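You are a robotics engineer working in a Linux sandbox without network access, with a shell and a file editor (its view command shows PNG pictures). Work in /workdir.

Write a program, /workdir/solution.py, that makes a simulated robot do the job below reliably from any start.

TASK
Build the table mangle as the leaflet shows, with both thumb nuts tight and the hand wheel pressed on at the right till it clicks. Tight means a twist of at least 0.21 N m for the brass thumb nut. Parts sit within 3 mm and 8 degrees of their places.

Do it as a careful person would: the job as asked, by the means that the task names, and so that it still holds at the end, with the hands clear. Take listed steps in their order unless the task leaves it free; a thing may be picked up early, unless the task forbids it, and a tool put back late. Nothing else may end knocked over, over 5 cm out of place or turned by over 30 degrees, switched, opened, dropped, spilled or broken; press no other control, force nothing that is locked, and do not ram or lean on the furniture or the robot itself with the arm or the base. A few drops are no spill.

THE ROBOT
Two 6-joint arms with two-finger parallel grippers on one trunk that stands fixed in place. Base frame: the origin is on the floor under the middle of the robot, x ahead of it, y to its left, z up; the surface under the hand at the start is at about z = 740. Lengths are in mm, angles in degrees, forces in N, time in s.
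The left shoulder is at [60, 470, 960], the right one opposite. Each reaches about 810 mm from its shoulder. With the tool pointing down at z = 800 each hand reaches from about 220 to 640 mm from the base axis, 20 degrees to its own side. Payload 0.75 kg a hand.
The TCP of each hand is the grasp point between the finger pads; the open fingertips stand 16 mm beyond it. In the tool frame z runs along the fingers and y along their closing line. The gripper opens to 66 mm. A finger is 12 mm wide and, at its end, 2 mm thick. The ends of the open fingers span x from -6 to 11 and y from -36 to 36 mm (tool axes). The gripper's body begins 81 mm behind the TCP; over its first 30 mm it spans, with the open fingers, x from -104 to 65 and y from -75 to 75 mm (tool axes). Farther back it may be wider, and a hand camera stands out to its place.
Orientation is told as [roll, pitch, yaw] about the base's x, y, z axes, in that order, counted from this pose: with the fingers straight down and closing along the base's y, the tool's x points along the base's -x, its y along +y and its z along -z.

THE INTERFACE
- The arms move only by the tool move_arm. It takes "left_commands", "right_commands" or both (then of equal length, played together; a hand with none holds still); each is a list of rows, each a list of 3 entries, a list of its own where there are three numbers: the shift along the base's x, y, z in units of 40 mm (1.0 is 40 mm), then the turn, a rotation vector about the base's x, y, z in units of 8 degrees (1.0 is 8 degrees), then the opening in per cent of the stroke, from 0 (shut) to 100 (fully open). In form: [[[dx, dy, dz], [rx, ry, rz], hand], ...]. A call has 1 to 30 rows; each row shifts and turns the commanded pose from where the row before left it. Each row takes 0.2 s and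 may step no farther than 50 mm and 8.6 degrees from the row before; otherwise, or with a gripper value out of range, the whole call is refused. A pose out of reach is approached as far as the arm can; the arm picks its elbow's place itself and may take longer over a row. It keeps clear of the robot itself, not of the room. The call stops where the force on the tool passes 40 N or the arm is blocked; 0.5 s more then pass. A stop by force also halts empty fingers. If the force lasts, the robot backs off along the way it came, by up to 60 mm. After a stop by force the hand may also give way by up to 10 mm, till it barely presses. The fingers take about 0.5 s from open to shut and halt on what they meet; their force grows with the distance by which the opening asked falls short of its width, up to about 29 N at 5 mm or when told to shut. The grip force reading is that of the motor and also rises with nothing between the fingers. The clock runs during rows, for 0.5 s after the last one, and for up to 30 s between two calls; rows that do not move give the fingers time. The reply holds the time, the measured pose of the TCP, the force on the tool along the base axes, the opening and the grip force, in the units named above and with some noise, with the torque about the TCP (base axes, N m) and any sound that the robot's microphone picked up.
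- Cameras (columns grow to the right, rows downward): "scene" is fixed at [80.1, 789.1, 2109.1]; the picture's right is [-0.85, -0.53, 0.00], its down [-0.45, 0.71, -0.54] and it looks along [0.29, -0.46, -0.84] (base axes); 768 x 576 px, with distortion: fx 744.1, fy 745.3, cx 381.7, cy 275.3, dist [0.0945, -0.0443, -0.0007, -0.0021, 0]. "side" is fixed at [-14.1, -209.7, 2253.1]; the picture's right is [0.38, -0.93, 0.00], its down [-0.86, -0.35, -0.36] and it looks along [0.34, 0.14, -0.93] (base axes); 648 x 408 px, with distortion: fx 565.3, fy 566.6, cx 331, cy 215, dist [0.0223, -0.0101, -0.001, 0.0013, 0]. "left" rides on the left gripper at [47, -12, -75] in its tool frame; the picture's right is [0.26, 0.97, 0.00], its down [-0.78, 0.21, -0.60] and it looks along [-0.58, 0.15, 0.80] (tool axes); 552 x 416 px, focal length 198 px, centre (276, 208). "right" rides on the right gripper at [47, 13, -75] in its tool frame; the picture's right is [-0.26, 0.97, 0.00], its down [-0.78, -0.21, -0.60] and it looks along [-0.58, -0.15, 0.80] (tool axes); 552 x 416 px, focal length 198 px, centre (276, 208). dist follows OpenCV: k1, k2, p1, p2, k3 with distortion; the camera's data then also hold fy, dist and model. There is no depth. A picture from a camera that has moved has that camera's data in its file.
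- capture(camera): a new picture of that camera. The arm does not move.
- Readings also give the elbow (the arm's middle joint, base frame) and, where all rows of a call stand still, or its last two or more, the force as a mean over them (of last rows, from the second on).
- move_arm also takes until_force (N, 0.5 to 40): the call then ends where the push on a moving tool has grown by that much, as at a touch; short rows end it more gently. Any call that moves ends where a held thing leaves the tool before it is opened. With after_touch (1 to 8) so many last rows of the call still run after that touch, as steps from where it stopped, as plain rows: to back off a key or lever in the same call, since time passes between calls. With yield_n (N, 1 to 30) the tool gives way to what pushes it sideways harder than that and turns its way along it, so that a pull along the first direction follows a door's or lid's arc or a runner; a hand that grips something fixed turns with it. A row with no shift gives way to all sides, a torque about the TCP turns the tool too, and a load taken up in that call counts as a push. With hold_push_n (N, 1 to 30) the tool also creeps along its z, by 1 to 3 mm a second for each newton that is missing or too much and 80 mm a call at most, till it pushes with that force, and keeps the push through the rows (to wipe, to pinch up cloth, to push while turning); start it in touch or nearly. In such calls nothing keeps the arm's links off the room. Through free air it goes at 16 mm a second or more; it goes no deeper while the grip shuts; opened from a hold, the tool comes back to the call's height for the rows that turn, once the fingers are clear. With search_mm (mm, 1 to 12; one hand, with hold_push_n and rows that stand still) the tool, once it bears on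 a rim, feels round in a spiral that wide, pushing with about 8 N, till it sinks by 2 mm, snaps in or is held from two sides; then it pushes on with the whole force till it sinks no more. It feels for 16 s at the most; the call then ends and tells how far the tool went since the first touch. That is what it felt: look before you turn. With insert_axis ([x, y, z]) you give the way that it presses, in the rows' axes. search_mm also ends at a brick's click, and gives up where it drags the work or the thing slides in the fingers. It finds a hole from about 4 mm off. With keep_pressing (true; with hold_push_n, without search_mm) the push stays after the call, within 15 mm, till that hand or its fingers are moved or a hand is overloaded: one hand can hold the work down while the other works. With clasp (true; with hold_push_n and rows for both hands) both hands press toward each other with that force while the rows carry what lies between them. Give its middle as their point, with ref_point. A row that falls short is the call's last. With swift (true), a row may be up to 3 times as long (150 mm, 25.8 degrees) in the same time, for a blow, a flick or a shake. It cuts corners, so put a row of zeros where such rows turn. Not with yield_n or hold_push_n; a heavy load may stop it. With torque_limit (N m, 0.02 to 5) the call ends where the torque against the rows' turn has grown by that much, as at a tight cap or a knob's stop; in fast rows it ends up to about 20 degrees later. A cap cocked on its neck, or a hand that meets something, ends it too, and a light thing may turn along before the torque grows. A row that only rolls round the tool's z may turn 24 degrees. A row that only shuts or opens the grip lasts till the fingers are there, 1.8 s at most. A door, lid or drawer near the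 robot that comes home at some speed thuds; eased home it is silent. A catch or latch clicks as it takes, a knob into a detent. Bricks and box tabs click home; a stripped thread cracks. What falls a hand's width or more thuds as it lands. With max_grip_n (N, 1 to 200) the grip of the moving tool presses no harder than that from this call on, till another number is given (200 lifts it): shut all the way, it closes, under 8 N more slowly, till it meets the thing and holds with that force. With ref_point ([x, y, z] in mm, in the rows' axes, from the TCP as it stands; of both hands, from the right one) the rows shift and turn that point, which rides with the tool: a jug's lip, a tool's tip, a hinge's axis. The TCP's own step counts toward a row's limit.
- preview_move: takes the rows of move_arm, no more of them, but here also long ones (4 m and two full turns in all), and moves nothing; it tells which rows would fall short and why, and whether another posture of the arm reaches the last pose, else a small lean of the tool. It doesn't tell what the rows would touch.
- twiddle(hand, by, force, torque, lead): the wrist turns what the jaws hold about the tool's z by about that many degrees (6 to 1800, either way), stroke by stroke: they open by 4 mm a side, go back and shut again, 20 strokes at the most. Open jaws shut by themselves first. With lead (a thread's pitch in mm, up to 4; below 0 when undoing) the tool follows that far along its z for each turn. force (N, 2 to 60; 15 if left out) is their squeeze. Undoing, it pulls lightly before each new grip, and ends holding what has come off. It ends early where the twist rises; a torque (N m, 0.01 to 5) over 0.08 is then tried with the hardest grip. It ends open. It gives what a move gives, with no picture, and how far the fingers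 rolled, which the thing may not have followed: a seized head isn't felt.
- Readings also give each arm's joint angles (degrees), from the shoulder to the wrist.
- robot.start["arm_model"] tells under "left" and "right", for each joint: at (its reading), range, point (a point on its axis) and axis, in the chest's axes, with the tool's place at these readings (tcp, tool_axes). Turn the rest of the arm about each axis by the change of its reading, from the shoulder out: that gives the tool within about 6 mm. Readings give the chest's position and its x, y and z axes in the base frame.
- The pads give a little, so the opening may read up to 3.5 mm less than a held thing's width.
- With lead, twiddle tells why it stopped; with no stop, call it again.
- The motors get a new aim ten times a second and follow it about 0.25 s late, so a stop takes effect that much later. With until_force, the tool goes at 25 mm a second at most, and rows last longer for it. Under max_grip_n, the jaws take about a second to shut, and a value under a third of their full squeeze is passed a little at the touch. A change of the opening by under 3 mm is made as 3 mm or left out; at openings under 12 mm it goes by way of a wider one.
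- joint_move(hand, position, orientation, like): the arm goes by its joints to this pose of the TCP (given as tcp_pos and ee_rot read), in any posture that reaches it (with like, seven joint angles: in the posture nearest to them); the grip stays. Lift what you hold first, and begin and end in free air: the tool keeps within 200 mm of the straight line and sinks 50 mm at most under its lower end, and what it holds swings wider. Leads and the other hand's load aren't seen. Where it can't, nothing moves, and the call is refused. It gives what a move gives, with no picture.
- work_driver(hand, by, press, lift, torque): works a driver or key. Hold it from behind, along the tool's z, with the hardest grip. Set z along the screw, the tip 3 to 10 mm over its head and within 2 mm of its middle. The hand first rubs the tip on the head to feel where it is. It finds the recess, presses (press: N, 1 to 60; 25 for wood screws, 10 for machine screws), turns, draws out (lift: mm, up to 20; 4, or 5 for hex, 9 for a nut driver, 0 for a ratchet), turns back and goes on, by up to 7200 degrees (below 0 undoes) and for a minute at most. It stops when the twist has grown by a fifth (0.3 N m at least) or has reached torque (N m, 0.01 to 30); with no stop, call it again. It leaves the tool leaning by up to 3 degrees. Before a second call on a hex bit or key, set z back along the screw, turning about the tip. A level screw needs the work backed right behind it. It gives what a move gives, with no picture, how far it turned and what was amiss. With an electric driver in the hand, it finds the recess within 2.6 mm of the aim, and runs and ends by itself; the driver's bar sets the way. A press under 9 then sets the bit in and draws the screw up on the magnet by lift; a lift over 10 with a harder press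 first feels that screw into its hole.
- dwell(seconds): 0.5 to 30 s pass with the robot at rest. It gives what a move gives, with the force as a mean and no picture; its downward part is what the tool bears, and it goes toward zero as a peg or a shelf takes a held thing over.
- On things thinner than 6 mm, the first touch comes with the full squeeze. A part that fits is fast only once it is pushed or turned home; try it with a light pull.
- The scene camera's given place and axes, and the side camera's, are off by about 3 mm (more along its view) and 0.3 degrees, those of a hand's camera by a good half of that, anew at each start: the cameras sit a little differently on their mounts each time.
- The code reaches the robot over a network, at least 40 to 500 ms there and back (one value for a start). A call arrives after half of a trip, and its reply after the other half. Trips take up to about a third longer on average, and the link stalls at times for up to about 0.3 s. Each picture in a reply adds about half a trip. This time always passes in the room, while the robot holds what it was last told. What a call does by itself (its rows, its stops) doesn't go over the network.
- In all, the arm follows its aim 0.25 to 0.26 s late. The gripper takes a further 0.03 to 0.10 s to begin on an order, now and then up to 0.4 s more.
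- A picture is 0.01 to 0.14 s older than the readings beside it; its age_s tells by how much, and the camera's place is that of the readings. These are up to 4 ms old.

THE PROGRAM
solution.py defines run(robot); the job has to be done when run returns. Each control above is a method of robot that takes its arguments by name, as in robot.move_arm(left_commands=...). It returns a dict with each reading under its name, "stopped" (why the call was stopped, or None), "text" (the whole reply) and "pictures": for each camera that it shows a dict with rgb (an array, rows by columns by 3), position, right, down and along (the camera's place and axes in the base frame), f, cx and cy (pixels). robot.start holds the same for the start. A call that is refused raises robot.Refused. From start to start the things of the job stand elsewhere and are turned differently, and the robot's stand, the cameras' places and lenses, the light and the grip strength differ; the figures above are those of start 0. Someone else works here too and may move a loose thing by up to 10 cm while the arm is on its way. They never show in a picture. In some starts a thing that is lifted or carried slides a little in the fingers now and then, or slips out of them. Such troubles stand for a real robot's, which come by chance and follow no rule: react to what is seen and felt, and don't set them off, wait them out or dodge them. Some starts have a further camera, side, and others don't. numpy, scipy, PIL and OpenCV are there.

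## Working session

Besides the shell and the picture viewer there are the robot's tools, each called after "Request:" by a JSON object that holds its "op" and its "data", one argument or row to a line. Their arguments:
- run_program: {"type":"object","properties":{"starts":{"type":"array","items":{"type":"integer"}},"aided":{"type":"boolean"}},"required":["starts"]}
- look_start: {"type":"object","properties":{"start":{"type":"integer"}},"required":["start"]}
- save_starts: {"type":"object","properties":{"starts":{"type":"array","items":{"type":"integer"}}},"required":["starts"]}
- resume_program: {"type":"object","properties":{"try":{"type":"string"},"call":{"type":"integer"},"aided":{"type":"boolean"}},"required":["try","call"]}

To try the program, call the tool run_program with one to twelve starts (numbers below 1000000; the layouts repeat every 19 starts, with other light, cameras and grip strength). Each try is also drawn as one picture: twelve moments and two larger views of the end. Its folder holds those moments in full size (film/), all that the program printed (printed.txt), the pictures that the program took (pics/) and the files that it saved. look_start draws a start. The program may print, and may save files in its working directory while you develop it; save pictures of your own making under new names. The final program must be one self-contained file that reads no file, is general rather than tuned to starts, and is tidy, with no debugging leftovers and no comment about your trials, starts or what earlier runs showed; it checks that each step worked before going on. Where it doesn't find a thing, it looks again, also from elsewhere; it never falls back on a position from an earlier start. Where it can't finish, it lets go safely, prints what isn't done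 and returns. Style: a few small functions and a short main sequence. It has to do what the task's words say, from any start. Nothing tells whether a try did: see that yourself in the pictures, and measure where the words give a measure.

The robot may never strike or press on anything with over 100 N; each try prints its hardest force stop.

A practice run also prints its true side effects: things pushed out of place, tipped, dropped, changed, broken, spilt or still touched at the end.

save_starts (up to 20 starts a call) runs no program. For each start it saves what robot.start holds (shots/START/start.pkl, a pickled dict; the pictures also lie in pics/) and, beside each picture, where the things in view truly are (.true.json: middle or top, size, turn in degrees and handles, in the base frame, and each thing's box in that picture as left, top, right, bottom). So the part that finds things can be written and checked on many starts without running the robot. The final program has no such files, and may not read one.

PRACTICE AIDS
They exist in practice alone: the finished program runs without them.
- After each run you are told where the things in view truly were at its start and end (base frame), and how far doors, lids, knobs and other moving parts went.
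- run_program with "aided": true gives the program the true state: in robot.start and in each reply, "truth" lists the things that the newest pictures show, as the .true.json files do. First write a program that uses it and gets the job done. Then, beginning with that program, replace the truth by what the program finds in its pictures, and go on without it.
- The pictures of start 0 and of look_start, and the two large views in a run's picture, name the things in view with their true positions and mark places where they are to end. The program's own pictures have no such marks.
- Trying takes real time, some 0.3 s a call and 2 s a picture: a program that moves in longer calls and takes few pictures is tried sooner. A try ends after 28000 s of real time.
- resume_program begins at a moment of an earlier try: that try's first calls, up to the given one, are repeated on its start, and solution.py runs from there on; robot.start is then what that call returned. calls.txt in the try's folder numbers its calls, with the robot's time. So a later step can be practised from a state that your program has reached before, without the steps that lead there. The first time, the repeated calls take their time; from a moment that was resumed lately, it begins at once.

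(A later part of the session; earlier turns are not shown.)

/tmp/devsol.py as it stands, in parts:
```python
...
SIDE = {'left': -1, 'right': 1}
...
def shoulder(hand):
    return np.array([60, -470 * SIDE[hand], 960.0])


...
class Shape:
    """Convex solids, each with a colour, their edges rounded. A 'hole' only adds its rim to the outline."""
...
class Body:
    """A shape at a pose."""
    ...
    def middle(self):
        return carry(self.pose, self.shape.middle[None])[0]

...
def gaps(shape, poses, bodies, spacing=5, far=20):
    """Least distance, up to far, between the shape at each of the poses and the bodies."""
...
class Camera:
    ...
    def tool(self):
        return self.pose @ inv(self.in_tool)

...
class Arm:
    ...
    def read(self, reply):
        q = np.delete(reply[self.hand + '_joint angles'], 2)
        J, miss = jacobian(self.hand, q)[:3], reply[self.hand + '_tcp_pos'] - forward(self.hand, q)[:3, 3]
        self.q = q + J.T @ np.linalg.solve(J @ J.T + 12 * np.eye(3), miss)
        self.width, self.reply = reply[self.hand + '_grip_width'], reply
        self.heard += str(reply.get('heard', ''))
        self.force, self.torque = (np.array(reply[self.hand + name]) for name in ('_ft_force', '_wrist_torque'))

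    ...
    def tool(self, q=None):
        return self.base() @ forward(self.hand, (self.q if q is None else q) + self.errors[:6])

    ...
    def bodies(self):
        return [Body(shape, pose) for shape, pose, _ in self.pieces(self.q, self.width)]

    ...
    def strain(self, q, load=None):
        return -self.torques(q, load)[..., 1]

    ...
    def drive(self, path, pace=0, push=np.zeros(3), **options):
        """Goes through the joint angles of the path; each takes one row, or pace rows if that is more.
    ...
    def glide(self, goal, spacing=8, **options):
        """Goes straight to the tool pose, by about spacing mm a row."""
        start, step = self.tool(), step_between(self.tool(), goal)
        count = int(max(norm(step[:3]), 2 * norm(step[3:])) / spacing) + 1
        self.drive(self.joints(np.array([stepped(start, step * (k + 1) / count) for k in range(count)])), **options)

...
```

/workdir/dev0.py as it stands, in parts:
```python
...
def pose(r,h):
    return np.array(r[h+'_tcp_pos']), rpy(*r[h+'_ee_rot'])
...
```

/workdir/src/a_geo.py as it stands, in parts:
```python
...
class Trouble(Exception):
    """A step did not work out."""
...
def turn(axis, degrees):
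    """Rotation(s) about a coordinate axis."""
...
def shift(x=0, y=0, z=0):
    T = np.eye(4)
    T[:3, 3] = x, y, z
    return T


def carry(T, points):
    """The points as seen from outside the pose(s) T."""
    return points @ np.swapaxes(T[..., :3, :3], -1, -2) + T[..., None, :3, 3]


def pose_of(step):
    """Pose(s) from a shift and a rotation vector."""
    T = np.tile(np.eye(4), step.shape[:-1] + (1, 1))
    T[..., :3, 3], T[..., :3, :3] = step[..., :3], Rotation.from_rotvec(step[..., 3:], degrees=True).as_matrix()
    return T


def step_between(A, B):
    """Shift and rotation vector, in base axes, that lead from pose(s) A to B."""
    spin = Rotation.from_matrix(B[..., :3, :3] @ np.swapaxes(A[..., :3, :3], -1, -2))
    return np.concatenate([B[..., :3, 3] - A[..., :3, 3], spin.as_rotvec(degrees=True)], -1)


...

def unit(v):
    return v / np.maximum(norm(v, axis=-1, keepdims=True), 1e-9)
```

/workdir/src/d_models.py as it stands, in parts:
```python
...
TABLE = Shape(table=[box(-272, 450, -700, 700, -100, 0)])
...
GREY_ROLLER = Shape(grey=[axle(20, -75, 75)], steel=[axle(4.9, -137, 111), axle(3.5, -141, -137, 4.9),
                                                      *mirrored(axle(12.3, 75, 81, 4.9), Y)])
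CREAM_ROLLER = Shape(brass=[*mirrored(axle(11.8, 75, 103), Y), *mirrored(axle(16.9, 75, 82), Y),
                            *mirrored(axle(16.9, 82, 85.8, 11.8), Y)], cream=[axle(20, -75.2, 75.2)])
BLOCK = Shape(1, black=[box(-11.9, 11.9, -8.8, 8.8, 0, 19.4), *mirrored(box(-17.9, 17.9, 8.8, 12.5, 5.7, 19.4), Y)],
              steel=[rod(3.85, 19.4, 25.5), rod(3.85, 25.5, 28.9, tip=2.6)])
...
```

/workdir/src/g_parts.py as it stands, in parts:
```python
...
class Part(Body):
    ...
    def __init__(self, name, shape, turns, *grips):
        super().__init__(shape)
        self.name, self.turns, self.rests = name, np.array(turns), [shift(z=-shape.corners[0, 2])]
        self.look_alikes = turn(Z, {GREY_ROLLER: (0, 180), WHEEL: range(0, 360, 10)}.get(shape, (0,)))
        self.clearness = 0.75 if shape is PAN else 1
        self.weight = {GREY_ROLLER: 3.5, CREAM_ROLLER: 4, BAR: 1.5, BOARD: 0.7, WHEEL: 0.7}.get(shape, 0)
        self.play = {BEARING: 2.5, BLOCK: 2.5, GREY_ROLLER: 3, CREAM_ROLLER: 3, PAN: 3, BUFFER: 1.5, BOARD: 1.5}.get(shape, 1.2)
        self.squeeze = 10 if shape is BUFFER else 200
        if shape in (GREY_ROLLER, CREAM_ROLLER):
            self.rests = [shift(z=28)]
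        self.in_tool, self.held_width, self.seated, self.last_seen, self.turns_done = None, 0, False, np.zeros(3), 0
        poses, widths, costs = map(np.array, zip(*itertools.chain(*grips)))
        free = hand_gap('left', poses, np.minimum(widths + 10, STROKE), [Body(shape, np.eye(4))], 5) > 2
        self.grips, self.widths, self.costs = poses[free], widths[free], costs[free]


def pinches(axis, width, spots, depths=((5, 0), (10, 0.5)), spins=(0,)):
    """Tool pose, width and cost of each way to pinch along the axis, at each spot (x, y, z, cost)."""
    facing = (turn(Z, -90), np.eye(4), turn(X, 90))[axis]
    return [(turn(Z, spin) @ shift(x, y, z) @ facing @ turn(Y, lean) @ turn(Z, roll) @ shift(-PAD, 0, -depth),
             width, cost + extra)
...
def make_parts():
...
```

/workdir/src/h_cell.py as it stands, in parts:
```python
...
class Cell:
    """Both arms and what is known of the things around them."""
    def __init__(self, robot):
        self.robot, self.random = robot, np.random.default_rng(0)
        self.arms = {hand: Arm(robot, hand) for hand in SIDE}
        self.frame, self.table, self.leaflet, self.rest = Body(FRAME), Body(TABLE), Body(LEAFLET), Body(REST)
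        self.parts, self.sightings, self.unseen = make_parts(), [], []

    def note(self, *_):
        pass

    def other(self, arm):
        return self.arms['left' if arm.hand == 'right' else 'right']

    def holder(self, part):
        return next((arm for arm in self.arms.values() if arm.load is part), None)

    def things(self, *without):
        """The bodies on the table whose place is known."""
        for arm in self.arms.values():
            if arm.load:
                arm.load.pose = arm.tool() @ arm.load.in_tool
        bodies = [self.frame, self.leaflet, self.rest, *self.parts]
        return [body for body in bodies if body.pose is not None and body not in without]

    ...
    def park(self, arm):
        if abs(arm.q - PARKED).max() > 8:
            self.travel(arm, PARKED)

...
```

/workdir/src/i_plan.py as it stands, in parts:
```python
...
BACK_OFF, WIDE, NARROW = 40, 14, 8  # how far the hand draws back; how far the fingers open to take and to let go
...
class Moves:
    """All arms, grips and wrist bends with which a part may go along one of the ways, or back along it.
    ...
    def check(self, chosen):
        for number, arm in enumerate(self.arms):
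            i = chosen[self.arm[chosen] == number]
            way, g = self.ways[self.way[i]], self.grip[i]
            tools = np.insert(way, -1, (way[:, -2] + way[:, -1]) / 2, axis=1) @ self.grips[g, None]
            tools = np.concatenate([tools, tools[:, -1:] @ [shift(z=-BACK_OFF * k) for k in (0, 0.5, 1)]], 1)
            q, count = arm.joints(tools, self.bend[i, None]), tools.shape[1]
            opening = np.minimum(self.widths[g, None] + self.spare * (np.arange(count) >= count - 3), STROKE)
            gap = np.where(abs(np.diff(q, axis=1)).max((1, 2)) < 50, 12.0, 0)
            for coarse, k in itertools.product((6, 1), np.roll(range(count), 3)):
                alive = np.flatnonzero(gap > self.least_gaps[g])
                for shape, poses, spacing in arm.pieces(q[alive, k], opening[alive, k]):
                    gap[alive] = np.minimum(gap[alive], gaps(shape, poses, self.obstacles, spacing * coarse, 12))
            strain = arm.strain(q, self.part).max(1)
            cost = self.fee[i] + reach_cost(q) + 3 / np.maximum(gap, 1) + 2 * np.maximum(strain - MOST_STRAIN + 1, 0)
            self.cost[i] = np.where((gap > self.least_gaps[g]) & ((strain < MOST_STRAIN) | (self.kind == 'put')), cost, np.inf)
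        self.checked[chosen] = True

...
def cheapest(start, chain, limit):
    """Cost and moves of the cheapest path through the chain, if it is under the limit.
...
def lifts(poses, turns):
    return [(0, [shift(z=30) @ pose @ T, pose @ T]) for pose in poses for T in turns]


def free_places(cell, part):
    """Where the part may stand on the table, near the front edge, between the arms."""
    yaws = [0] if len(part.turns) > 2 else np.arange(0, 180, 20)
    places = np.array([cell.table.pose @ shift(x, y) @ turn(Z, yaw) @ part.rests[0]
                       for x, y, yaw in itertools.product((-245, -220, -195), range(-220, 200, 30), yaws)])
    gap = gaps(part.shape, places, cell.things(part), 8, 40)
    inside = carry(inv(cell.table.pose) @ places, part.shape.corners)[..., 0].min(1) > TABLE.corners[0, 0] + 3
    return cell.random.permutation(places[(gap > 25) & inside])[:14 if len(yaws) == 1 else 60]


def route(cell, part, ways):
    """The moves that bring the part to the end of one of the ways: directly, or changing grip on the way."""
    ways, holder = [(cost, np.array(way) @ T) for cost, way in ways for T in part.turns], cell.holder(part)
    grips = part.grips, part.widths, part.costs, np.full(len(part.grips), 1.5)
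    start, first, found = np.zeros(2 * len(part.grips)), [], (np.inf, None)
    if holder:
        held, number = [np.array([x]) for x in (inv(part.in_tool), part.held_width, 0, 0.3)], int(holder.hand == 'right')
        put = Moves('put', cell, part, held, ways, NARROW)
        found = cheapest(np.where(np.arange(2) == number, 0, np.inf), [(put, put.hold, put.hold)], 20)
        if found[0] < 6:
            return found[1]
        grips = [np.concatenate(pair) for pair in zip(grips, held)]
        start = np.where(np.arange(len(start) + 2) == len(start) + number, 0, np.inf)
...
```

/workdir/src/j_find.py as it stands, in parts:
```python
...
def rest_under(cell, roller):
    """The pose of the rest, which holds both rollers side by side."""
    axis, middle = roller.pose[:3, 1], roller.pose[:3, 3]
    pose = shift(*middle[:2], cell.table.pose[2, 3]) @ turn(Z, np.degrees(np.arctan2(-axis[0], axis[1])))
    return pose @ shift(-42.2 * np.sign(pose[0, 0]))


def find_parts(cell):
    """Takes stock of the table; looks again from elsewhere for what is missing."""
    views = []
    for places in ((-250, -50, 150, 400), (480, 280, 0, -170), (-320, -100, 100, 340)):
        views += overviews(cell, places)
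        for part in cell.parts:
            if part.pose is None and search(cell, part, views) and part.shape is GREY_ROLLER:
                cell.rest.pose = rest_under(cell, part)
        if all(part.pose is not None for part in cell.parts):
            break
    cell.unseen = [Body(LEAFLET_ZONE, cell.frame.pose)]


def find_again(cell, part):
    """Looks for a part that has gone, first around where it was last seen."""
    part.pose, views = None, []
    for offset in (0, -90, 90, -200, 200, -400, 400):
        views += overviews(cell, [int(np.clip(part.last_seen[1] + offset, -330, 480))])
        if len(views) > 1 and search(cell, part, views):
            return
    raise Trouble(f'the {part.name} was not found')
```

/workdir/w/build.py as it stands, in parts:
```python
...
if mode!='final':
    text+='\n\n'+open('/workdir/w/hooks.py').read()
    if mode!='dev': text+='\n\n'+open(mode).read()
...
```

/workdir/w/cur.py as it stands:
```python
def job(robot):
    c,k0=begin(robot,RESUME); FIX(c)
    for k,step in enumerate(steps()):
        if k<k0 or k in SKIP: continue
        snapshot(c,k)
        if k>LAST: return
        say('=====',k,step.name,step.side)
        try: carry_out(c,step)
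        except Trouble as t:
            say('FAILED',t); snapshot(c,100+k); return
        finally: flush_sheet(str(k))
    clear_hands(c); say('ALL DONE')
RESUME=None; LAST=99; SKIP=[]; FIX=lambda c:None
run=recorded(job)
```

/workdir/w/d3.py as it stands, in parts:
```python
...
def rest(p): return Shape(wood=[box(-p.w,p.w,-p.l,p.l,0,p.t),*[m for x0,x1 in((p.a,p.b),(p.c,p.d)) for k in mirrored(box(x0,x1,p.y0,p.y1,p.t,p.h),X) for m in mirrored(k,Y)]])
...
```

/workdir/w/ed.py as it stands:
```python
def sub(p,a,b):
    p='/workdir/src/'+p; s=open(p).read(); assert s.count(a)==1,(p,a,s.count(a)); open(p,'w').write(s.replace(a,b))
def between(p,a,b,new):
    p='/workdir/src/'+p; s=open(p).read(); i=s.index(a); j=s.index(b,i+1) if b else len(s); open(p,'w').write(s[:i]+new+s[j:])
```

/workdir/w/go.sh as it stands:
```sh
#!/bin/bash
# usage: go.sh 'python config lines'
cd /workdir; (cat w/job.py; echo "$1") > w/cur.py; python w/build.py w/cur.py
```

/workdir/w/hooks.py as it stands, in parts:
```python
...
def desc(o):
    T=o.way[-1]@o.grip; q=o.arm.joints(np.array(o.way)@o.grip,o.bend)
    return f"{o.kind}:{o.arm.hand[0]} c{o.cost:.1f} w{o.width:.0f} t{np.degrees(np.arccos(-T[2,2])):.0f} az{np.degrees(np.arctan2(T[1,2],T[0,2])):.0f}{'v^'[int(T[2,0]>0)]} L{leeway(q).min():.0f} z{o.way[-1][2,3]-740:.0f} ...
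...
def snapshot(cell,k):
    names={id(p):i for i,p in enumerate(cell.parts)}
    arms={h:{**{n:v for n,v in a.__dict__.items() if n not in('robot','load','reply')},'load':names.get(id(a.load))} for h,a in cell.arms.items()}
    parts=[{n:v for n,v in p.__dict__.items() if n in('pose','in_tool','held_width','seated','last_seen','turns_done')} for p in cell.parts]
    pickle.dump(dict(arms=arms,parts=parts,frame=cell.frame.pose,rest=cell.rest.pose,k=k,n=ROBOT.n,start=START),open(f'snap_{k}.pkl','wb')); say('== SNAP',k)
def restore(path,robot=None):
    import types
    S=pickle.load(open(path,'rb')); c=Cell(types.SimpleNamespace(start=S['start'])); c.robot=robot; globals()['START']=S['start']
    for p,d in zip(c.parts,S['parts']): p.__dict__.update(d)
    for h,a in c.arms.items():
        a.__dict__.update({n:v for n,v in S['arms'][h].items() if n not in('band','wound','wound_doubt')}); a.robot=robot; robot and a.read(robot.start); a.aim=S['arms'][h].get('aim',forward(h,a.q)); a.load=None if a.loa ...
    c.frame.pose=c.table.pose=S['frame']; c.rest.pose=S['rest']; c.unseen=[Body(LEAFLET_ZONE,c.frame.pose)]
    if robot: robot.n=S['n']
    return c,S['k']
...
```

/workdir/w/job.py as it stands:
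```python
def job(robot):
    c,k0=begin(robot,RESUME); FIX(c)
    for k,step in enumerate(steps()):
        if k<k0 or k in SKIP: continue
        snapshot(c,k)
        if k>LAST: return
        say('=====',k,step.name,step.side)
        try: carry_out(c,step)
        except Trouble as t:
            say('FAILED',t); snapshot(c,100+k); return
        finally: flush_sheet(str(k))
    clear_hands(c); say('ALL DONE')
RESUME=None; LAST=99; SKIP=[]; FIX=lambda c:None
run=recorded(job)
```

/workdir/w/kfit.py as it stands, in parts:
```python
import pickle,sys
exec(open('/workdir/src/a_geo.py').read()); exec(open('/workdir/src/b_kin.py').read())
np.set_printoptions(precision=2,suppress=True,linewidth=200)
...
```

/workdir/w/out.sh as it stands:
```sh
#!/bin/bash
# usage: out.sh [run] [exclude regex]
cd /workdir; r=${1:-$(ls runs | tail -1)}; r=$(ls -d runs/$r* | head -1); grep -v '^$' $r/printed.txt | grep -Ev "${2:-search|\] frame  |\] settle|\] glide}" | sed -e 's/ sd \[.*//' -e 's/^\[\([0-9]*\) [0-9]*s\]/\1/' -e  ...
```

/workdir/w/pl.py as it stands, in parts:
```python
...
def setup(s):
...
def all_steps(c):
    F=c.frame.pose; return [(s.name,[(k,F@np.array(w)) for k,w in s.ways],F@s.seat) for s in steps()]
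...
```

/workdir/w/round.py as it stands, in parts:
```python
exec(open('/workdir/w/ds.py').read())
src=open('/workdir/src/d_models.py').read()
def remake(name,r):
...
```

View /tmp/t.jpg

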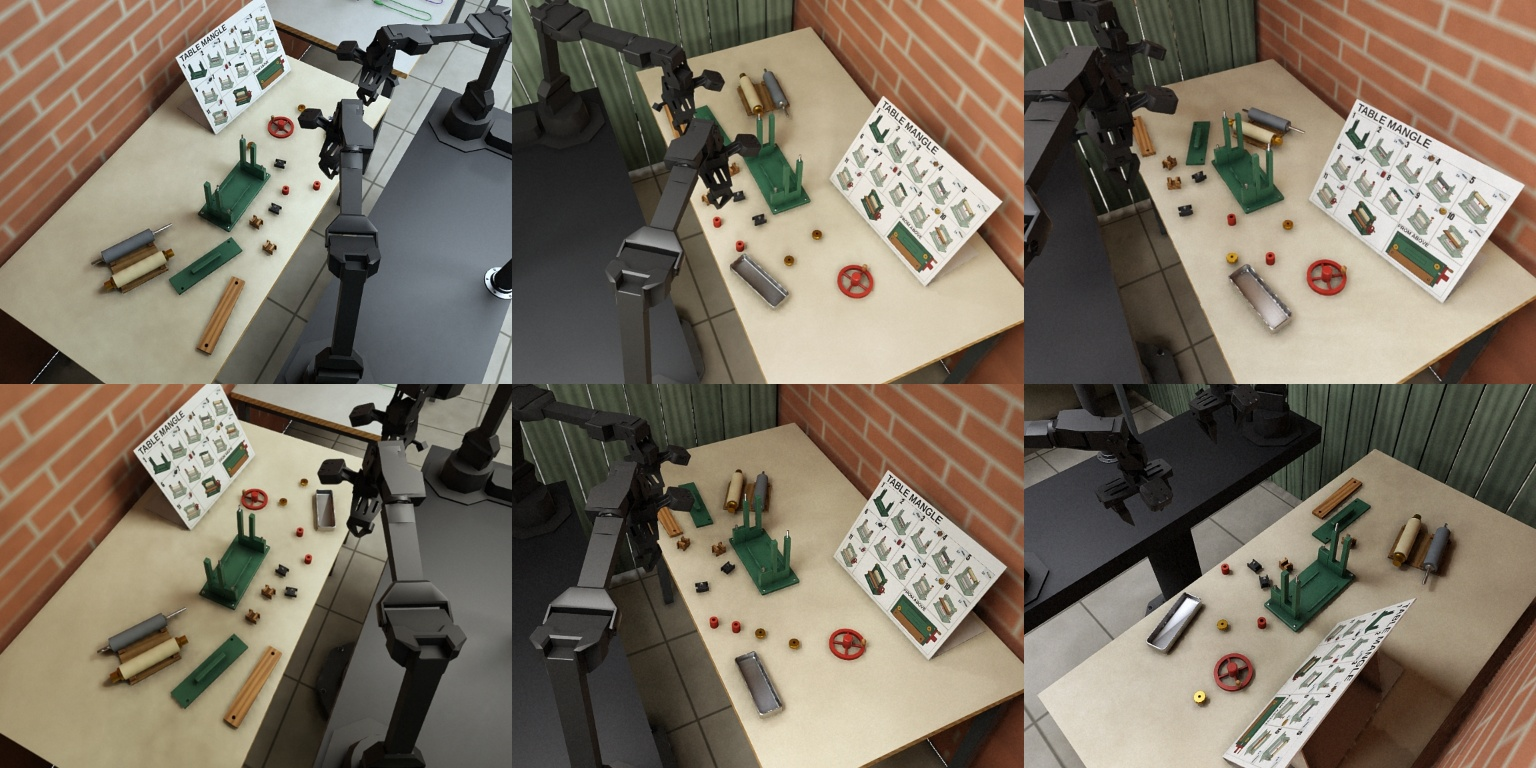

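```bash
cd /workdir && cat w/build.py && cat > /tmp/e.py <<'EOF'
exec(open('/workdir/w/ed.py').read())
open('/workdir/src/l_rest.py','w').write('''# ---------------------------------------------------------------- bringing the rollers within reach


def set_aside(cell, part, keep_free):
    """Lays the part down near where it lies, clear of the bodies."""
    steps = grid(240, 20)
    places = pose_of(steps) @ part.pose
    order = np.argsort(norm(steps, axis=1))
    places = places[order[is_vacant(cell, part, places[order], keep_free)]][:12]
    if not len(places):
        raise Trouble(f'there is no room to set the {part.name} aside')
    lay(cell, part, fetch(cell, part, lifts(places, part.turns[:1])))


def slide_rest(cell, riders, step):
    """Slides the rest over the table by the step, holding the nearest roller down in it."""
    handle = min(riders[1:], key=lambda roller: roller.middle()[0])
    ways = [(0, [pose_of(step) @ handle.pose @ T, handle.pose @ T]) for T in handle.turns]
    moves = Moves('slide', cell, handle, handle.all_grips(), ways, WIDE)
    found = cheapest(np.zeros(2 * len(handle.grips)), [(moves, moves.hold, moves.hold)], 20)[1]
    if not found:
        raise Trouble('no arm can slide the roller rest')
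    arm = found[0].arm
    cell.note('move', found[0])
    cell.park(cell.other(arm))
    grasp(cell, handle, found[0])
    arm.load, start = None, arm.tool()
    try:
        arm.glide(pose_of(step) @ start, 4, push=np.array([0, 0, -8]))
        cell.note('slid', step_between(start, arm.tool()), step, arm.force)
    finally:
        for body in riders:
            body.pose = shift(*step_between(start, arm.tool())[:2]) @ body.pose
        arm.drive([arm.q], fingers=handle.held_width + WIDE)
        arm.glide(arm.tool() @ shift(z=-BACK_OFF))


def bring_near(cell, roller):
    """Gets the rest to where an arm can lift the roller off it, as near to its first place as may be."""
    riders = [cell.rest] + [part for part in cell.things() if part.shape in ROLLERS and not cell.holder(part)
                            and norm(part.middle() - cell.rest.middle()) < 70]
    steps = grid(150, 5)
    reach = np.min([norm((roller.middle() - shoulder(hand))[:2] + steps[:, :2], axis=1) for hand in SIDE], axis=0)
    astray, still = norm((cell.rest.pose - cell.rest_home)[:3, 3] + steps[:, :3], axis=1), ~steps.any(1)
    costs = np.where(reach < roller.lifting_reach + 5 * still, astray - 36 * still, np.inf)
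    if roller not in riders or still[costs.argmin()]:
        return

    def brushes(thing, steps):
        return np.min([gaps(body.shape, pose_of(steps * share) @ body.pose, [thing], 8)
                       for body in riders for share in (0.25, 0.5, 0.75, 1)], axis=0) < 7

    loose = [part for part in cell.things(*riders) if part in cell.parts and not part.seated]
    for thing in cell.things(*riders):
        costs[brushes(thing, steps)] += 15 if thing in loose else np.inf
    if costs.min() == np.inf:
        raise Trouble('there is no room to slide the roller rest')
    step = steps[costs.argmin()]
    cell.note('rest step', step, [part.name for part in loose if brushes(part, step[None])])
    for part in loose:
        if brushes(part, step[None]):
            set_aside(cell, part, [Body(body.shape, pose_of(step) @ body.pose) for body in riders])
    slide_rest(cell, riders, step)
''')
sub('a_geo.py',"def unit(v):",'''def grid(reach, spacing):
    """Steps that shift along the table, by up to reach each way."""
    spots = np.arange(-reach, reach + 1, spacing)
    return np.array([(x, y, 0, 0, 0, 0) for x in spots for y in spots], float)


def unit(v):''')
sub('d_models.py',"BLOCK = Shape(","ROLLERS = GREY_ROLLER, CREAM_ROLLER\nBLOCK = Shape(")
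sub('g_parts.py',"        if shape in (GREY_ROLLER, CREAM_ROLLER):","        self.lifting_reach = 730 - 27 * self.weight\n        if shape in ROLLERS:")
sub('g_parts.py',"""costs[free]

""","""costs[free]

    def all_grips(self):
        \"\"\"Pose, width and cost of each grip, and the room that the hand needs with it.\"\"\"
        return self.grips, self.widths, self.costs, np.full(len(self.grips), 1.5)

""")
sub('i_plan.py',"    grips = part.grips, part.widths, part.costs, np.full(len(part.grips), 1.5)\n","    grips = part.all_grips()\n")
sub('i_plan.py',"strain = arm.strain(q, self.part).max(1)","strain = arm.strain(q, None if self.kind == 'slide' else self.part).max(1)")
between('i_plan.py',"def free_places","def route",'''def is_vacant(cell, part, places, keep_free=()):
    """At which of the poses the part would lie on the table, with room around it."""
    corners = carry(inv(cell.table.pose) @ places, part.shape.corners)
    inside = (corners[..., 0] > TABLE.corners[0, 0] + 3) & (abs(corners[..., 1]) < TABLE.corners[-1, 1] - 60)
    return inside.all(1) & (gaps(part.shape, places, [*cell.things(part), *keep_free], 8, 40) > 25)


def free_places(cell, part):
    """Where the part may stand on the table, near the front edge, between the arms."""
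    yaws = [0] if len(part.turns) > 2 else np.arange(0, 180, 20)
    places = np.array([cell.table.pose @ shift(x, y) @ turn(Z, yaw) @ part.rests[0]
                       for x, y, yaw in itertools.product((-245, -220, -195), range(-220, 200, 30), yaws)])
    return cell.random.permutation(places[is_vacant(cell, part, places)])[:14 if len(yaws) == 1 else 60]


''')
sub('j_find.py',"cell.rest.pose = rest_under(cell, part)","cell.rest.pose = cell.rest_home = rest_under(cell, part)")
sub('h_cell.py',"self.parts, self.sightings, self.unseen = make_parts(), [], []","self.parts, self.sightings, self.unseen, self.rest_home = make_parts(), [], [], None")
sub('k_hand.py',"""            find_again(cell, part)
        move =""","""            find_again(cell, part)
        if part.shape in ROLLERS:
            bring_near(cell, part)
        move =""")
s=open('/workdir/w/hooks.py').read()
s=s.replace("rest=cell.rest.pose,k=k","rest=cell.rest.pose,home=cell.rest_home,k=k").replace("c.rest.pose=S['rest'];","c.rest.pose=S['rest']; c.rest_home=S.get('home',S['rest']);")
open('/workdir/w/hooks.py','w').write(s)
EOF
python /tmp/e.py; cat > /tmp/a.py <<'EOF'
import sys
a=sys.argv[1:]; sys.argv=['x']; __name__='x'
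exec(open('/workdir/w/pl.py').read())
Cell.note=lambda s,*a: print('   ',*[desc(x) if isinstance(x,Move) else x for x in a])
class Done(Exception): pass
def fetch(cell,part,ways):
    m=route(cell,part,ways); print('    aside',' | '.join(desc(x) for x in m),part.pose[:2,3].round(),m[-1].way[-1][:2,3].round()); return m[-1]
def lay(cell,part,move): part.pose=move.way[-1]
def grasp(*a): raise Done
real=slide_rest
def slide_rest(cell,riders,step):
    try: real(cell,riders,step)
    except Done:
        for b in riders: b.pose=pose_of(step)@b.pose
for s in map(int,a):
    c=setup(s); c.rest_home=c.rest.pose; print('== layout',s)
    for name,ways,seat in all_steps(c)[:5]:
        t=time.time(); ps=[p for p in c.parts if p.name==name and not p.seated]; p=min(ps,key=lambda p:p.pose[1,3])
        if 'roller' in name:
            try: bring_near(c,p); t1=time.time()-t; txt=' | '.join(desc(m,seat) for m in route(c,p,ways))
            except Trouble as e: txt='-------- '+str(e)
            print(f'{name:15s}{t1:4.1f} {time.time()-t:4.1f}s',txt,'astray',norm((c.rest.pose-c.rest_home)[:3,3]).round(),flush=True)
        p.pose=seat; p.seated=True
EOF
head -5 w/P.py; python w/build.py dev; (timeout 560 python /tmp/a.py 6 0 14 16 > /tmp/o1.txt 2>&1 &) ; timeout 560 python /tmp/a.py 7 15 4 12 > /tmp/o2.txt 2>&1; sleep 15; cat /tmp/o1.txt /tmp/o2.txt
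```

```text
import glob,sys
mode=sys.argv[1] if len(sys.argv)>1 else 'dev'
text='\n\n'.join(open(f).read().rstrip('\n')+'\n' for f in sorted(glob.glob('/workdir/src/[a-z]_*.py')))
if mode!='final':
    text+='\n\n'+open('/workdir/w/hooks.py').read()
    if mode!='dev': text+='\n\n'+open(mode).read()
open('/workdir/solution.py','w').write(text); compile(text,'solution.py','exec'); print(len(text.splitlines()),'lines')
"dev helpers on top of the production modules"
import glob,pickle,json,time,sys,os,types
for f in sorted(glob.glob('/workdir/src/[a-z]_*.py')): exec(compile(open(f).read(),f,'exec'))
np.set_printoptions(precision=2,suppress=True,linewidth=200)
def load(p): return pickle.load(open(p,'rb'))
1915 lines
make 4.070984363555908 [('cream roller', 752), ('grey roller', 672), ('top bar', 312), ('hand wheel', 248), ('drip pan', 1655), ('feed board', 1099), ('bearing', 720), ('pressure block', 480), ('buffer', 960), ('thumb nut', 240)]
== layout 6
    rest step [-95.  50.   0.   0.   0.   0.] ['top bar']
    aside take:l c0.7 w16 t24 az63^ L26 | put:l c0.8 w16 t24 az-117^ L33 [524. 339.] [424. 279.]
    move slide:l c1.1 w40 t43 az-53v L7
grey roller     7.9 31.1s take:l c2.0 w40 t23 az-4^ L18 | put:l c2.0 w40 t61 az-14^ L14 s0 astray 107.0
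    rest step [ 60. -15.   0.   0.   0.   0.] []
    move slide:l c0.8 w40 t42 az-62v L12
cream roller    5.8 35.0s take:l c2.4 w40 t27 az-16^ L20 | put:l c2.8 w40 t40 az-29^ L13 s0 astray 49.0
== layout 0
    rest step [-40.  15.   0.   0.   0.   0.] ['top bar']
    aside take:l c0.7 w16 t24 az70^ L26 | put:l c0.8 w16 t24 az70^ L32 [518. 349.] [518. 509.]
    move slide:l c1.0 w40 t37 az52v L13
grey roller     3.5 43.4s take:l c3.4 w40 t24 az-27v L11 | put:l c2.8 w40 t56 az-0v L17 s0 astray 43.0
    rest step [ 40. -15.   0.   0.   0.   0.] []
    move slide:l c0.8 w40 t42 az59v L10
cream roller    2.6 24.6s take:l c2.0 w40 t27 az17^ L21 | put:l c2.8 w40 t40 az-29^ L13 s0 astray 0.0
== layout 14
    rest step [-70.   0.   0.   0.   0.   0.] ['top bar']
    aside take:l c0.7 w16 t24 az-74^ L29 | put:l c0.8 w16 t24 az106^ L30 [535. 453.] [475. 613.]
    move slide:l c1.3 w40 t12 az-10^ L8
grey roller     3.6 48.1s take:l c3.4 w40 t25 az-24^ L13 | put:l c2.1 w40 t56 az-7^ L19 s0 astray 70.0
    rest step [70.  0.  0.  0.  0.  0.] []
    move slide:l c1.3 w40 t12 az-10^ L8
cream roller    2.4 40.0s take:l c3.2 w40 t23 az22^ L15 | put:l c2.9 w40 t38 az-20^ L19 s0 astray 0.0
== layout 16
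    rest step [-65.   0.   0.   0.   0.   0.] []
    move slide:l c1.3 w40 t13 az-10^ L11
grey roller     1.5 33.9s take:l c2.5 w40 t23 az-15^ L16 | put:l c2.0 w40 t61 az-14^ L14 s0 astray 65.0
    rest step [65.  0.  0.  0.  0.  0.] []
    move slide:l c1.0 w40 t30 az-66v L7
cream roller    2.7 35.4s take:l c2.5 w40 t27 az-27^ L19 | put:l c2.8 w40 t40 az-29^ L13 s0 astray 0.0
make 4.2674102783203125 [('cream roller', 752), ('grey roller', 672), ('top bar', 312), ('hand wheel', 248), ('drip pan', 1655), ('feed board', 1099), ('bearing', 720), ('pressure block', 480), ('buffer', 960), ('thumb nut', 240)]
== layout 7
    rest step [-105.   20.    0.    0.    0.    0.] ['top bar']
    aside take:l c0.8 w16 t24 az-122^ L16 | put:l c0.8 w16 t24 az58^ L31 [540. 311.] [460. 291.]
    move slide:l c1.6 w40 t24 az-21v L7
grey roller     5.8 54.7s take:l c3.3 w40 t24 az-21^ L12 | put:l c2.3 w40 t56 az-0^ L19 s0 astray 107.0
    rest step [ 65. -20.   0.   0.   0.   0.] []
    move slide:l c1.3 w40 t12 az-21^ L7
cream roller    5.0 43.4s take:l c3.1 w40 t21 az-4^ L15 | put:l c3.1 w40 t36 az-10^ L23 s0 astray 40.0
== layout 15
    rest step [-55.   0.   0.   0.   0.   0.] ['top bar']
    aside take:l c0.7 w16 t24 az-94^ L25 | put:l c0.8 w16 t24 az86^ L30 [535. 432.] [515. 552.]
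    move slide:l c1.1 w40 t31 az46v L11
grey roller     4.9 46.7s take:l c3.4 w40 t24 az-30^ L11 | put:l c4.1 w40 t64 az-0^ L10 s0 astray 55.0
    rest step [55.  0.  0.  0.  0.  0.] []
    move slide:l c1.0 w40 t30 az53v L8
cream roller    2.8 33.8s take:l c2.5 w40 t27 az14^ L19 | put:l c4.4 w40 t40 az-29^ L20 s0 astray 0.0
== layout 4
    rest step [-35.   0.   0.   0.   0.   0.] []
    move slide:l c1.1 w40 t12 az-6^ L17
grey roller     1.2 47.0s take:l c3.3 w40 t25 az-20^ L13 | put:l c2.1 w40 t56 az-7^ L19 s0 astray 35.0
cream roller    0.0 34.0s take:l c1.0 w40 t22 az51^ L22 | put:l c2.8 w40 t40 az-29^ L13 s0 astray 35.0
== layout 12
    rest step [-20.   0.   0.   0.   0.   0.] []
    move slide:l c0.7 w40 t42 az52v L16
grey roller     2.6 49.1s take:l c3.4 w40 t25 az-20v L12 | put:l c3.0 w40 t56 az7v L15 s0 astray 20.0
cream roller    0.0 28.4s take:l c0.9 w40 t22 az23^ L25 | put:l c2.8 w40 t40 az-29^ L13 s0 astray 20.0
```

```bash
cd /workdir && w/go.sh "LAST=4; SKIP=[0]"
```

```text
1932 lines
```

Request:
{"op": "run_program", "data": {
  "starts": [44,45]
}}

```text
start 44: the program ran to its end; ended at 180 s after 110 calls; force stops 0; side effects: none; picture: runs/044_start44/film.png
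truly, at the start (base frame, mm): drip pan middle [436.0, -271.0, 752.0], turned -80.0 degrees; wooden bearing middle [406.0, 271.0, 753.0], turned -59.0 degrees; pressure block middle [461.0, 168.0, 754.0], turned -83.0 degrees; rubber buffer middle [506.0, -192.0, 752.0], turned -88.0 degrees; wooden bearing middle [389.0, 177.0, 753.0], turned -110.0 degrees; pressure block middle [381.0, 58.0, 754.0], turned -102.0 degrees; rubber buffer middle [475.0, -32.0, 752.0], turned -126.0 degrees; grey roller middle [775.0, 299.0, 768.0], turned -152.0 degrees; cream roller middle [694.0, 271.0, 768.0], turned 28.0 degrees; top bar middle [524.0, 339.0, 753.0], turned -117.0 degrees; feed board middle [372.0, 459.0, 746.0], turned -93.0 degrees; brass thumb nut middle [596.0, -118.0, 748.0], turned -79.0 degrees; brass thumb nut middle [426.0, -145.0, 748.0], turned -70.0 degrees; hand wheel middle [598.0, -295.0, 757.0], turned -108.0 degrees
truly, at the end (base frame, mm): drip pan middle [436.0, -271.0, 752.0], turned -80.0 degrees; wooden bearing middle [406.0, 271.0, 753.0], turned -59.0 degrees; pressure block middle [461.0, 168.0, 754.0], turned -83.0 degrees; rubber buffer middle [506.0, -192.0, 752.0], turned -88.0 degrees; wooden bearing middle [407.0, 117.0, 753.0], turned -117.0 degrees; pressure block middle [381.0, 58.0, 754.0], turned -102.0 degrees; rubber buffer middle [475.0, -32.0, 752.0], turned -126.0 degrees; grey roller middle [775.0, 299.0, 768.0], turned -152.0 degrees; cream roller middle [694.0, 271.0, 768.0], turned 28.0 degrees; top bar middle [524.0, 339.0, 753.0], turned -117.0 degrees; feed board middle [372.0, 459.0, 746.0], turned -93.0 degrees; brass thumb nut middle [596.0, -118.0, 748.0], turned -79.0 degrees; brass thumb nut middle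 [426.0, -145.0, 748.0], turned -70.0 degrees; hand wheel middle [598.0, -295.0, 757.0], turned -108.0 degrees

start 45: the program ran to its end; ended at 561 s after 352 calls; force stops 0; side effects: none; picture: runs/044_start45/film.png
truly, at the start (base frame, mm): drip pan middle [434.0, -296.0, 752.0], turned -84.0 degrees; wooden bearing middle [392.0, 286.0, 753.0], turned -94.0 degrees; pressure block middle [454.0, 86.0, 754.0], turned -107.0 degrees; rubber buffer middle [368.0, -106.0, 752.0], turned -67.0 degrees; wooden bearing middle [412.0, 210.0, 753.0], turned -108.0 degrees; pressure block middle [444.0, -14.0, 754.0], turned -116.0 degrees; rubber buffer middle [429.0, -107.0, 752.0], turned -113.0 degrees; grey roller middle [782.0, 300.0, 768.0], turned 159.0 degrees; cream roller middle [708.0, 343.0, 768.0], turned -21.0 degrees; top bar middle [540.0, 311.0, 753.0], turned -122.0 degrees; feed board middle [393.0, 459.0, 746.0], turned -85.0 degrees; brass thumb nut middle [532.0, -160.0, 748.0], turned -64.0 degrees; brass thumb nut middle [606.0, -300.0, 748.0], turned -74.0 degrees; hand wheel middle [633.0, -205.0, 757.0], turned -66.0 degrees
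truly, at the end (base frame, mm): drip pan middle [434.0, -296.0, 752.0], turned -84.0 degrees; wooden bearing middle [590.0, 195.0, 803.0], turned -90.0 degrees; pressure block middle [454.0, 86.0, 754.0], turned -107.0 degrees; rubber buffer middle [368.0, -106.0, 752.0], turned -67.0 degrees; wooden bearing middle [590.0, 4.0, 803.0], turned -90.0 degrees; pressure block middle [444.0, -14.0, 754.0], turned -116.0 degrees; rubber buffer middle [429.0, -107.0, 752.0], turned -113.0 degrees; grey roller middle [590.0, 85.0, 810.0], turned 0.0 degrees; cream roller middle [591.0, 100.0, 850.0], turned 0.0 degrees; top bar middle [539.0, 470.0, 753.0], turned 58.0 degrees; feed board middle [393.0, 459.0, 746.0], turned -85.0 degrees; brass thumb nut middle [532.0, -160.0, 748.0], turned -64.0 degrees; brass thumb nut middle [606.0, -300.0, 748.0], turned -74.0 degrees; hand wheel middle [633.0, -205.0, 757.0], turned -66.0 degrees; roller rest middle [713.0, 346.0, 748.0], turned -111.0 degrees
```

```bash
cd /workdir && w/out.sh 044_start44 '\] frame  |\] settle|\] glide|\] slide |\] turn|\] approach|SNAP|misfit' | tail -n +15 | head -40; echo; w/out.sh 044_start45 'search|\] frame  |\] settle|\] glide|\] slide |\] turn|\] approach|SNAP|misfit|width' | sed -n '/===== 3/,$p'
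```

```text
87 search thumb nut 0.57 0.49 [679.7 363.7 739. -0. -0. -89.1]
87 ===== 1 bearing -1
87 take:l c1.2 w25 t54 az-18v L22 z1
94 loose bearing left 0.28 43 [-0.9 11.8 0.2 -0.1 0.1 8. ]
94 search bearing 0.71 0.54 [382.5 237.2 742. -0. -0. -81.4]
the bearing was not where it had been
94 take:l c1.8 w25 t54 az99v L8 z2
104 loose bearing left 0.33 48 [13. 9.6 0.8 0. 0.2 3.4]
104 search bearing 0.52 0.45 [392.1 300.4 741.2 -0.1 -0. 179.8]
the bearing was not where it had been
110 search bearing 0.69 0.57 [771.9 255.9 741.1 0. -0. 115.9]
no way to bring the bearing to its place
no way to bring the bearing to its place
no way to bring the bearing to its place
no way to bring the bearing to its place
110 FAILED the bearing is not in its place
cpu 71 calls 110

206 ===== 3 grey roller 0
206 rest step [-100. 35. 0. 0. 0. 0.] ['top bar']
206 take:l c0.8 w16 t24 az-121^ L17 z1
215 loose top bar left 0.88 189 [ 0.1 -0.2 0.1 0.2 0.2 -0. ]
217 loose top bar left 0.75 152 [ 0.1 -0.1 -0.2 0.1 0. 0. ]
222 held top bar left 0.80 139 [-0.1 -0.4 -0. -0.9 -0.1 -0.4]
222 put:l c0.5 w16 t24 az61^ L31 z1
227 EVENT None stopped (left hand): the held thing left the tool; the commanded pose is now the measured one
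the left arm was stopped (left hand): the held thing left the tool; the commanded pose is now the measured one
the top bar slipped out of the fingers
228 rest step [-100. 35. 0. 0. 0. 0.] []
228 slide:l c1.9 w40 t24 az-21v L8 z27
232 loose cream roller left 0.78 118 [ 0.1 -0.7 -0.1 0.1 -0. 0.2]
234 loose cream roller left 0.80 115 [-0.1 0.4 0.7 0. -0. -0. ]
237 slid [-100.1 30.7 -0.1 -0.2 -0.2 -0.8] [-100. 35. 0. 0. 0. 0.] [ 8.1 -2.1 3.7]
239 take:l c3.5 w40 t24 az-20v L12 z28
244 loose grey roller left 0.84 92 [ 0.1 0.2 0.1 -0.2 0.1 -0.1]
246 loose grey roller left 0.83 85 [ 0.2 0.6 -0.5 -0. 0. -0. ]
250 held grey roller left 0.86 83 [ 0.1 -0.1 0.4 0.2 0. 0.3]
250 put:l c1.8 w40 t64 az0^ L18 z70
258 held grey roller left 0.81 79 [ 0.4 0.8 0.7 -0.2 -0.1 0. ]
260 held grey roller left 0.77 68 [-0.5 -0.7 -1.7 0.2 1.4 0.2]
273 held grey roller left 0.80 70 [-0.6 -0. 1.8 0. 0.8 -0.4]
276 held grey roller left 0.77 66 [ 0.3 -0.3 -1. 0.1 0.5 0. ]
288 held grey roller left 0.83 70 [-0.3 0.2 0.7 -0.2 -0.2 0. ]
292 seat grey roller left 0.87 78 [ 0.8 0.2 -0.2 -0.1 1. 0.4]
292 ===== 4 cream roller 0
292 rest step [ 65. -15. 0. 0. 0. 0.] []
292 slide:l c1.4 w40 t10 az16^ L4 z28
300 loose cream roller left 0.81 125 [ 2.7 -0.6 -0.4 0. -0. -1.1]
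302 loose cream roller left 0.79 118 [-0.1 0.4 0.2 -0. 0. 0. ]
305 slid [ 63.2 -12.3 -0.7 0.3 0.7 0.4] [ 65. -15. 0. 0. 0. 0.] [-13.3 2.4 15.7]
307 take:l c3.3 w40 t23 az10^ L16 z28
313 loose cream roller left 0.87 139 [-0.1 -0.7 -0.1 -0. 0. 0.2]
315 loose cream roller left 0.81 123 [-0.2 0.2 -0.1 -0. 0. 0. ]
320 held cream roller left 0.83 127 [ 0.7 -0.3 -0. -0. -0.2 -0.1]
320 put:l c2.4 w40 t38 az-20^ L18 z110
328 held cream roller left 0.83 127 [ 0. 0.7 0.3 -0.1 0.3 -0. ]
330 held cream roller left 0.83 125 [-0. 0.8 0.7 -0.2 -0. -0. ]
348 held cream roller left 0.76 106 [ 0.1 -1.1 -1. 0.6 -0.3 0.1]
352 seat cream roller left 0.77 109 [ 1. 0.5 -1. 0.2 1. 0.2]
cpu 174 calls 352
```

View /workdir/runs/044_start45/sheet_3.jpg

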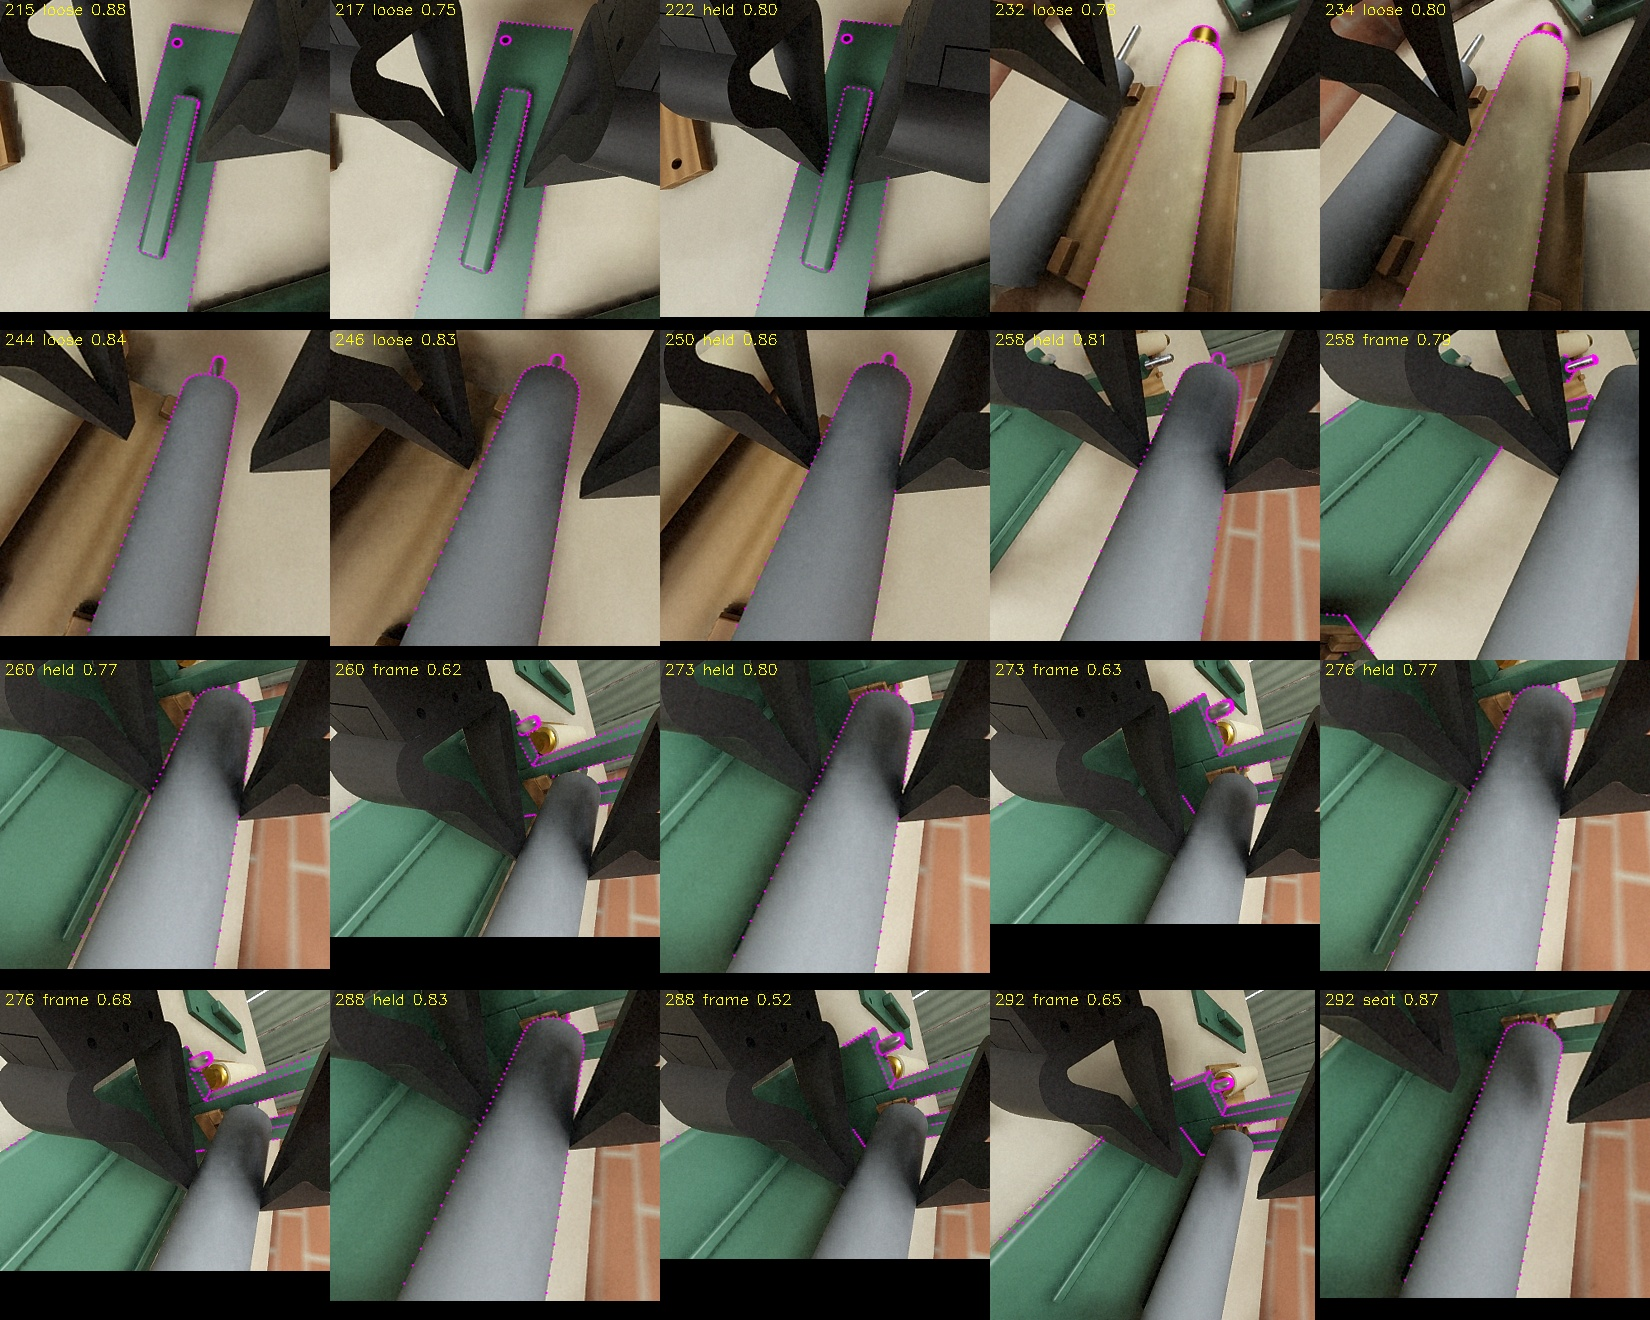

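```bash
cd /workdir; grep -l "class Replay" w/*.py; grep -A16 "class Replay" w/P.py w/replay.py 2>/dev/null | cut -c1-220 | head -30; grep "^def " w/P.py; w/out.sh 044_start44 '\] frame  ' | head -16; ls -la runs/044_start4*/log.pkl; ls runs/*/log.pkl | wc -l; ls runs/044_start44/pics | wc -l
```

```text
w/fake.py
w/rp.py
def load(p): return pickle.load(open(p,'rb'))
def mkview(pic,r,h,err=None):
def old(k,run='005'):
def draw(view,bodies,others=(),size=420,pad=14,roi=None,gamma=.75,text='',dots=True):
def tile(ims,out='/workdir/w/c.png',cols=4):
def xyz(T): return np.r_[T[:3,3],Rotation.from_matrix(T[:3,:3]).as_euler('xyz',degrees=True)]
def true_body(t):
74 frame [600.1 92. 740.4 0. 0. -0.7] 9 [array([-0.1, 0.7, 0.2, 3.8, -2.7, 2.3, 0.2, -0.1, 1.1, 0. , -0. , -0. , -0.1, 0.1, -0.6]), array([-0.5, 0. , 
87 search cream roller 0.6 0.53 [ 707.3 263.5 768.2 -0. 0. -153.2]
87 search grey roller 0.79 0.49 [789.1 311.7 762.1 0.1 0. 28.7]
87 search top bar 0.76 0.77 [527.4 352.7 739.9 -0. 0.1 -27.8]
87 search hand wheel 0.93 0.58 [ 603.6 -301.8 739.9 0.1 0.3 159. ]
87 search drip pan 0.47 0.37 [ 436.9 -238.6 740. -0. 0. 8.6]
87 search feed board 0.77 0.7 [388.6 475.1 739.7 -0.1 -0.1 176.7]
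87 search bearing 0.82 0.44 [421.7 270.6 740.6 0. -0.1 31.9]
87 search pressure block 0.84 0.51 [391.7 53.8 741.8 0. -0. -13. ]
87 search buffer 0.82 0.78 [ 512.8 -197.4 739.9 0.1 0. -114.6]
87 search thumb nut 0.65 0.72 [ 434.1 -149.8 739.5 0.1 0. -44.5]
87 search bearing 0.71 0.46 [399.9 206.4 741.3 0.1 -0.1 -18.2]
87 search pressure block 0.79 0.46 [467.7 195.1 739.2 0.1 -0. 6.1]
87 search buffer 0.82 0.45 [484.7 -37. 739.6 -0. -0.1 33. ]
87 search thumb nut 0.57 0.49 [679.7 363.7 739. -0. -0. -89.1]
87 == SNAP 1
-rw-r--r-- 1 agent agent  9350746 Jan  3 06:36 runs/044_start44/log.pkl
-rw-r--r-- 1 agent agent 24278123 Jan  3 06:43 runs/044_start45/log.pkl
39
60
```

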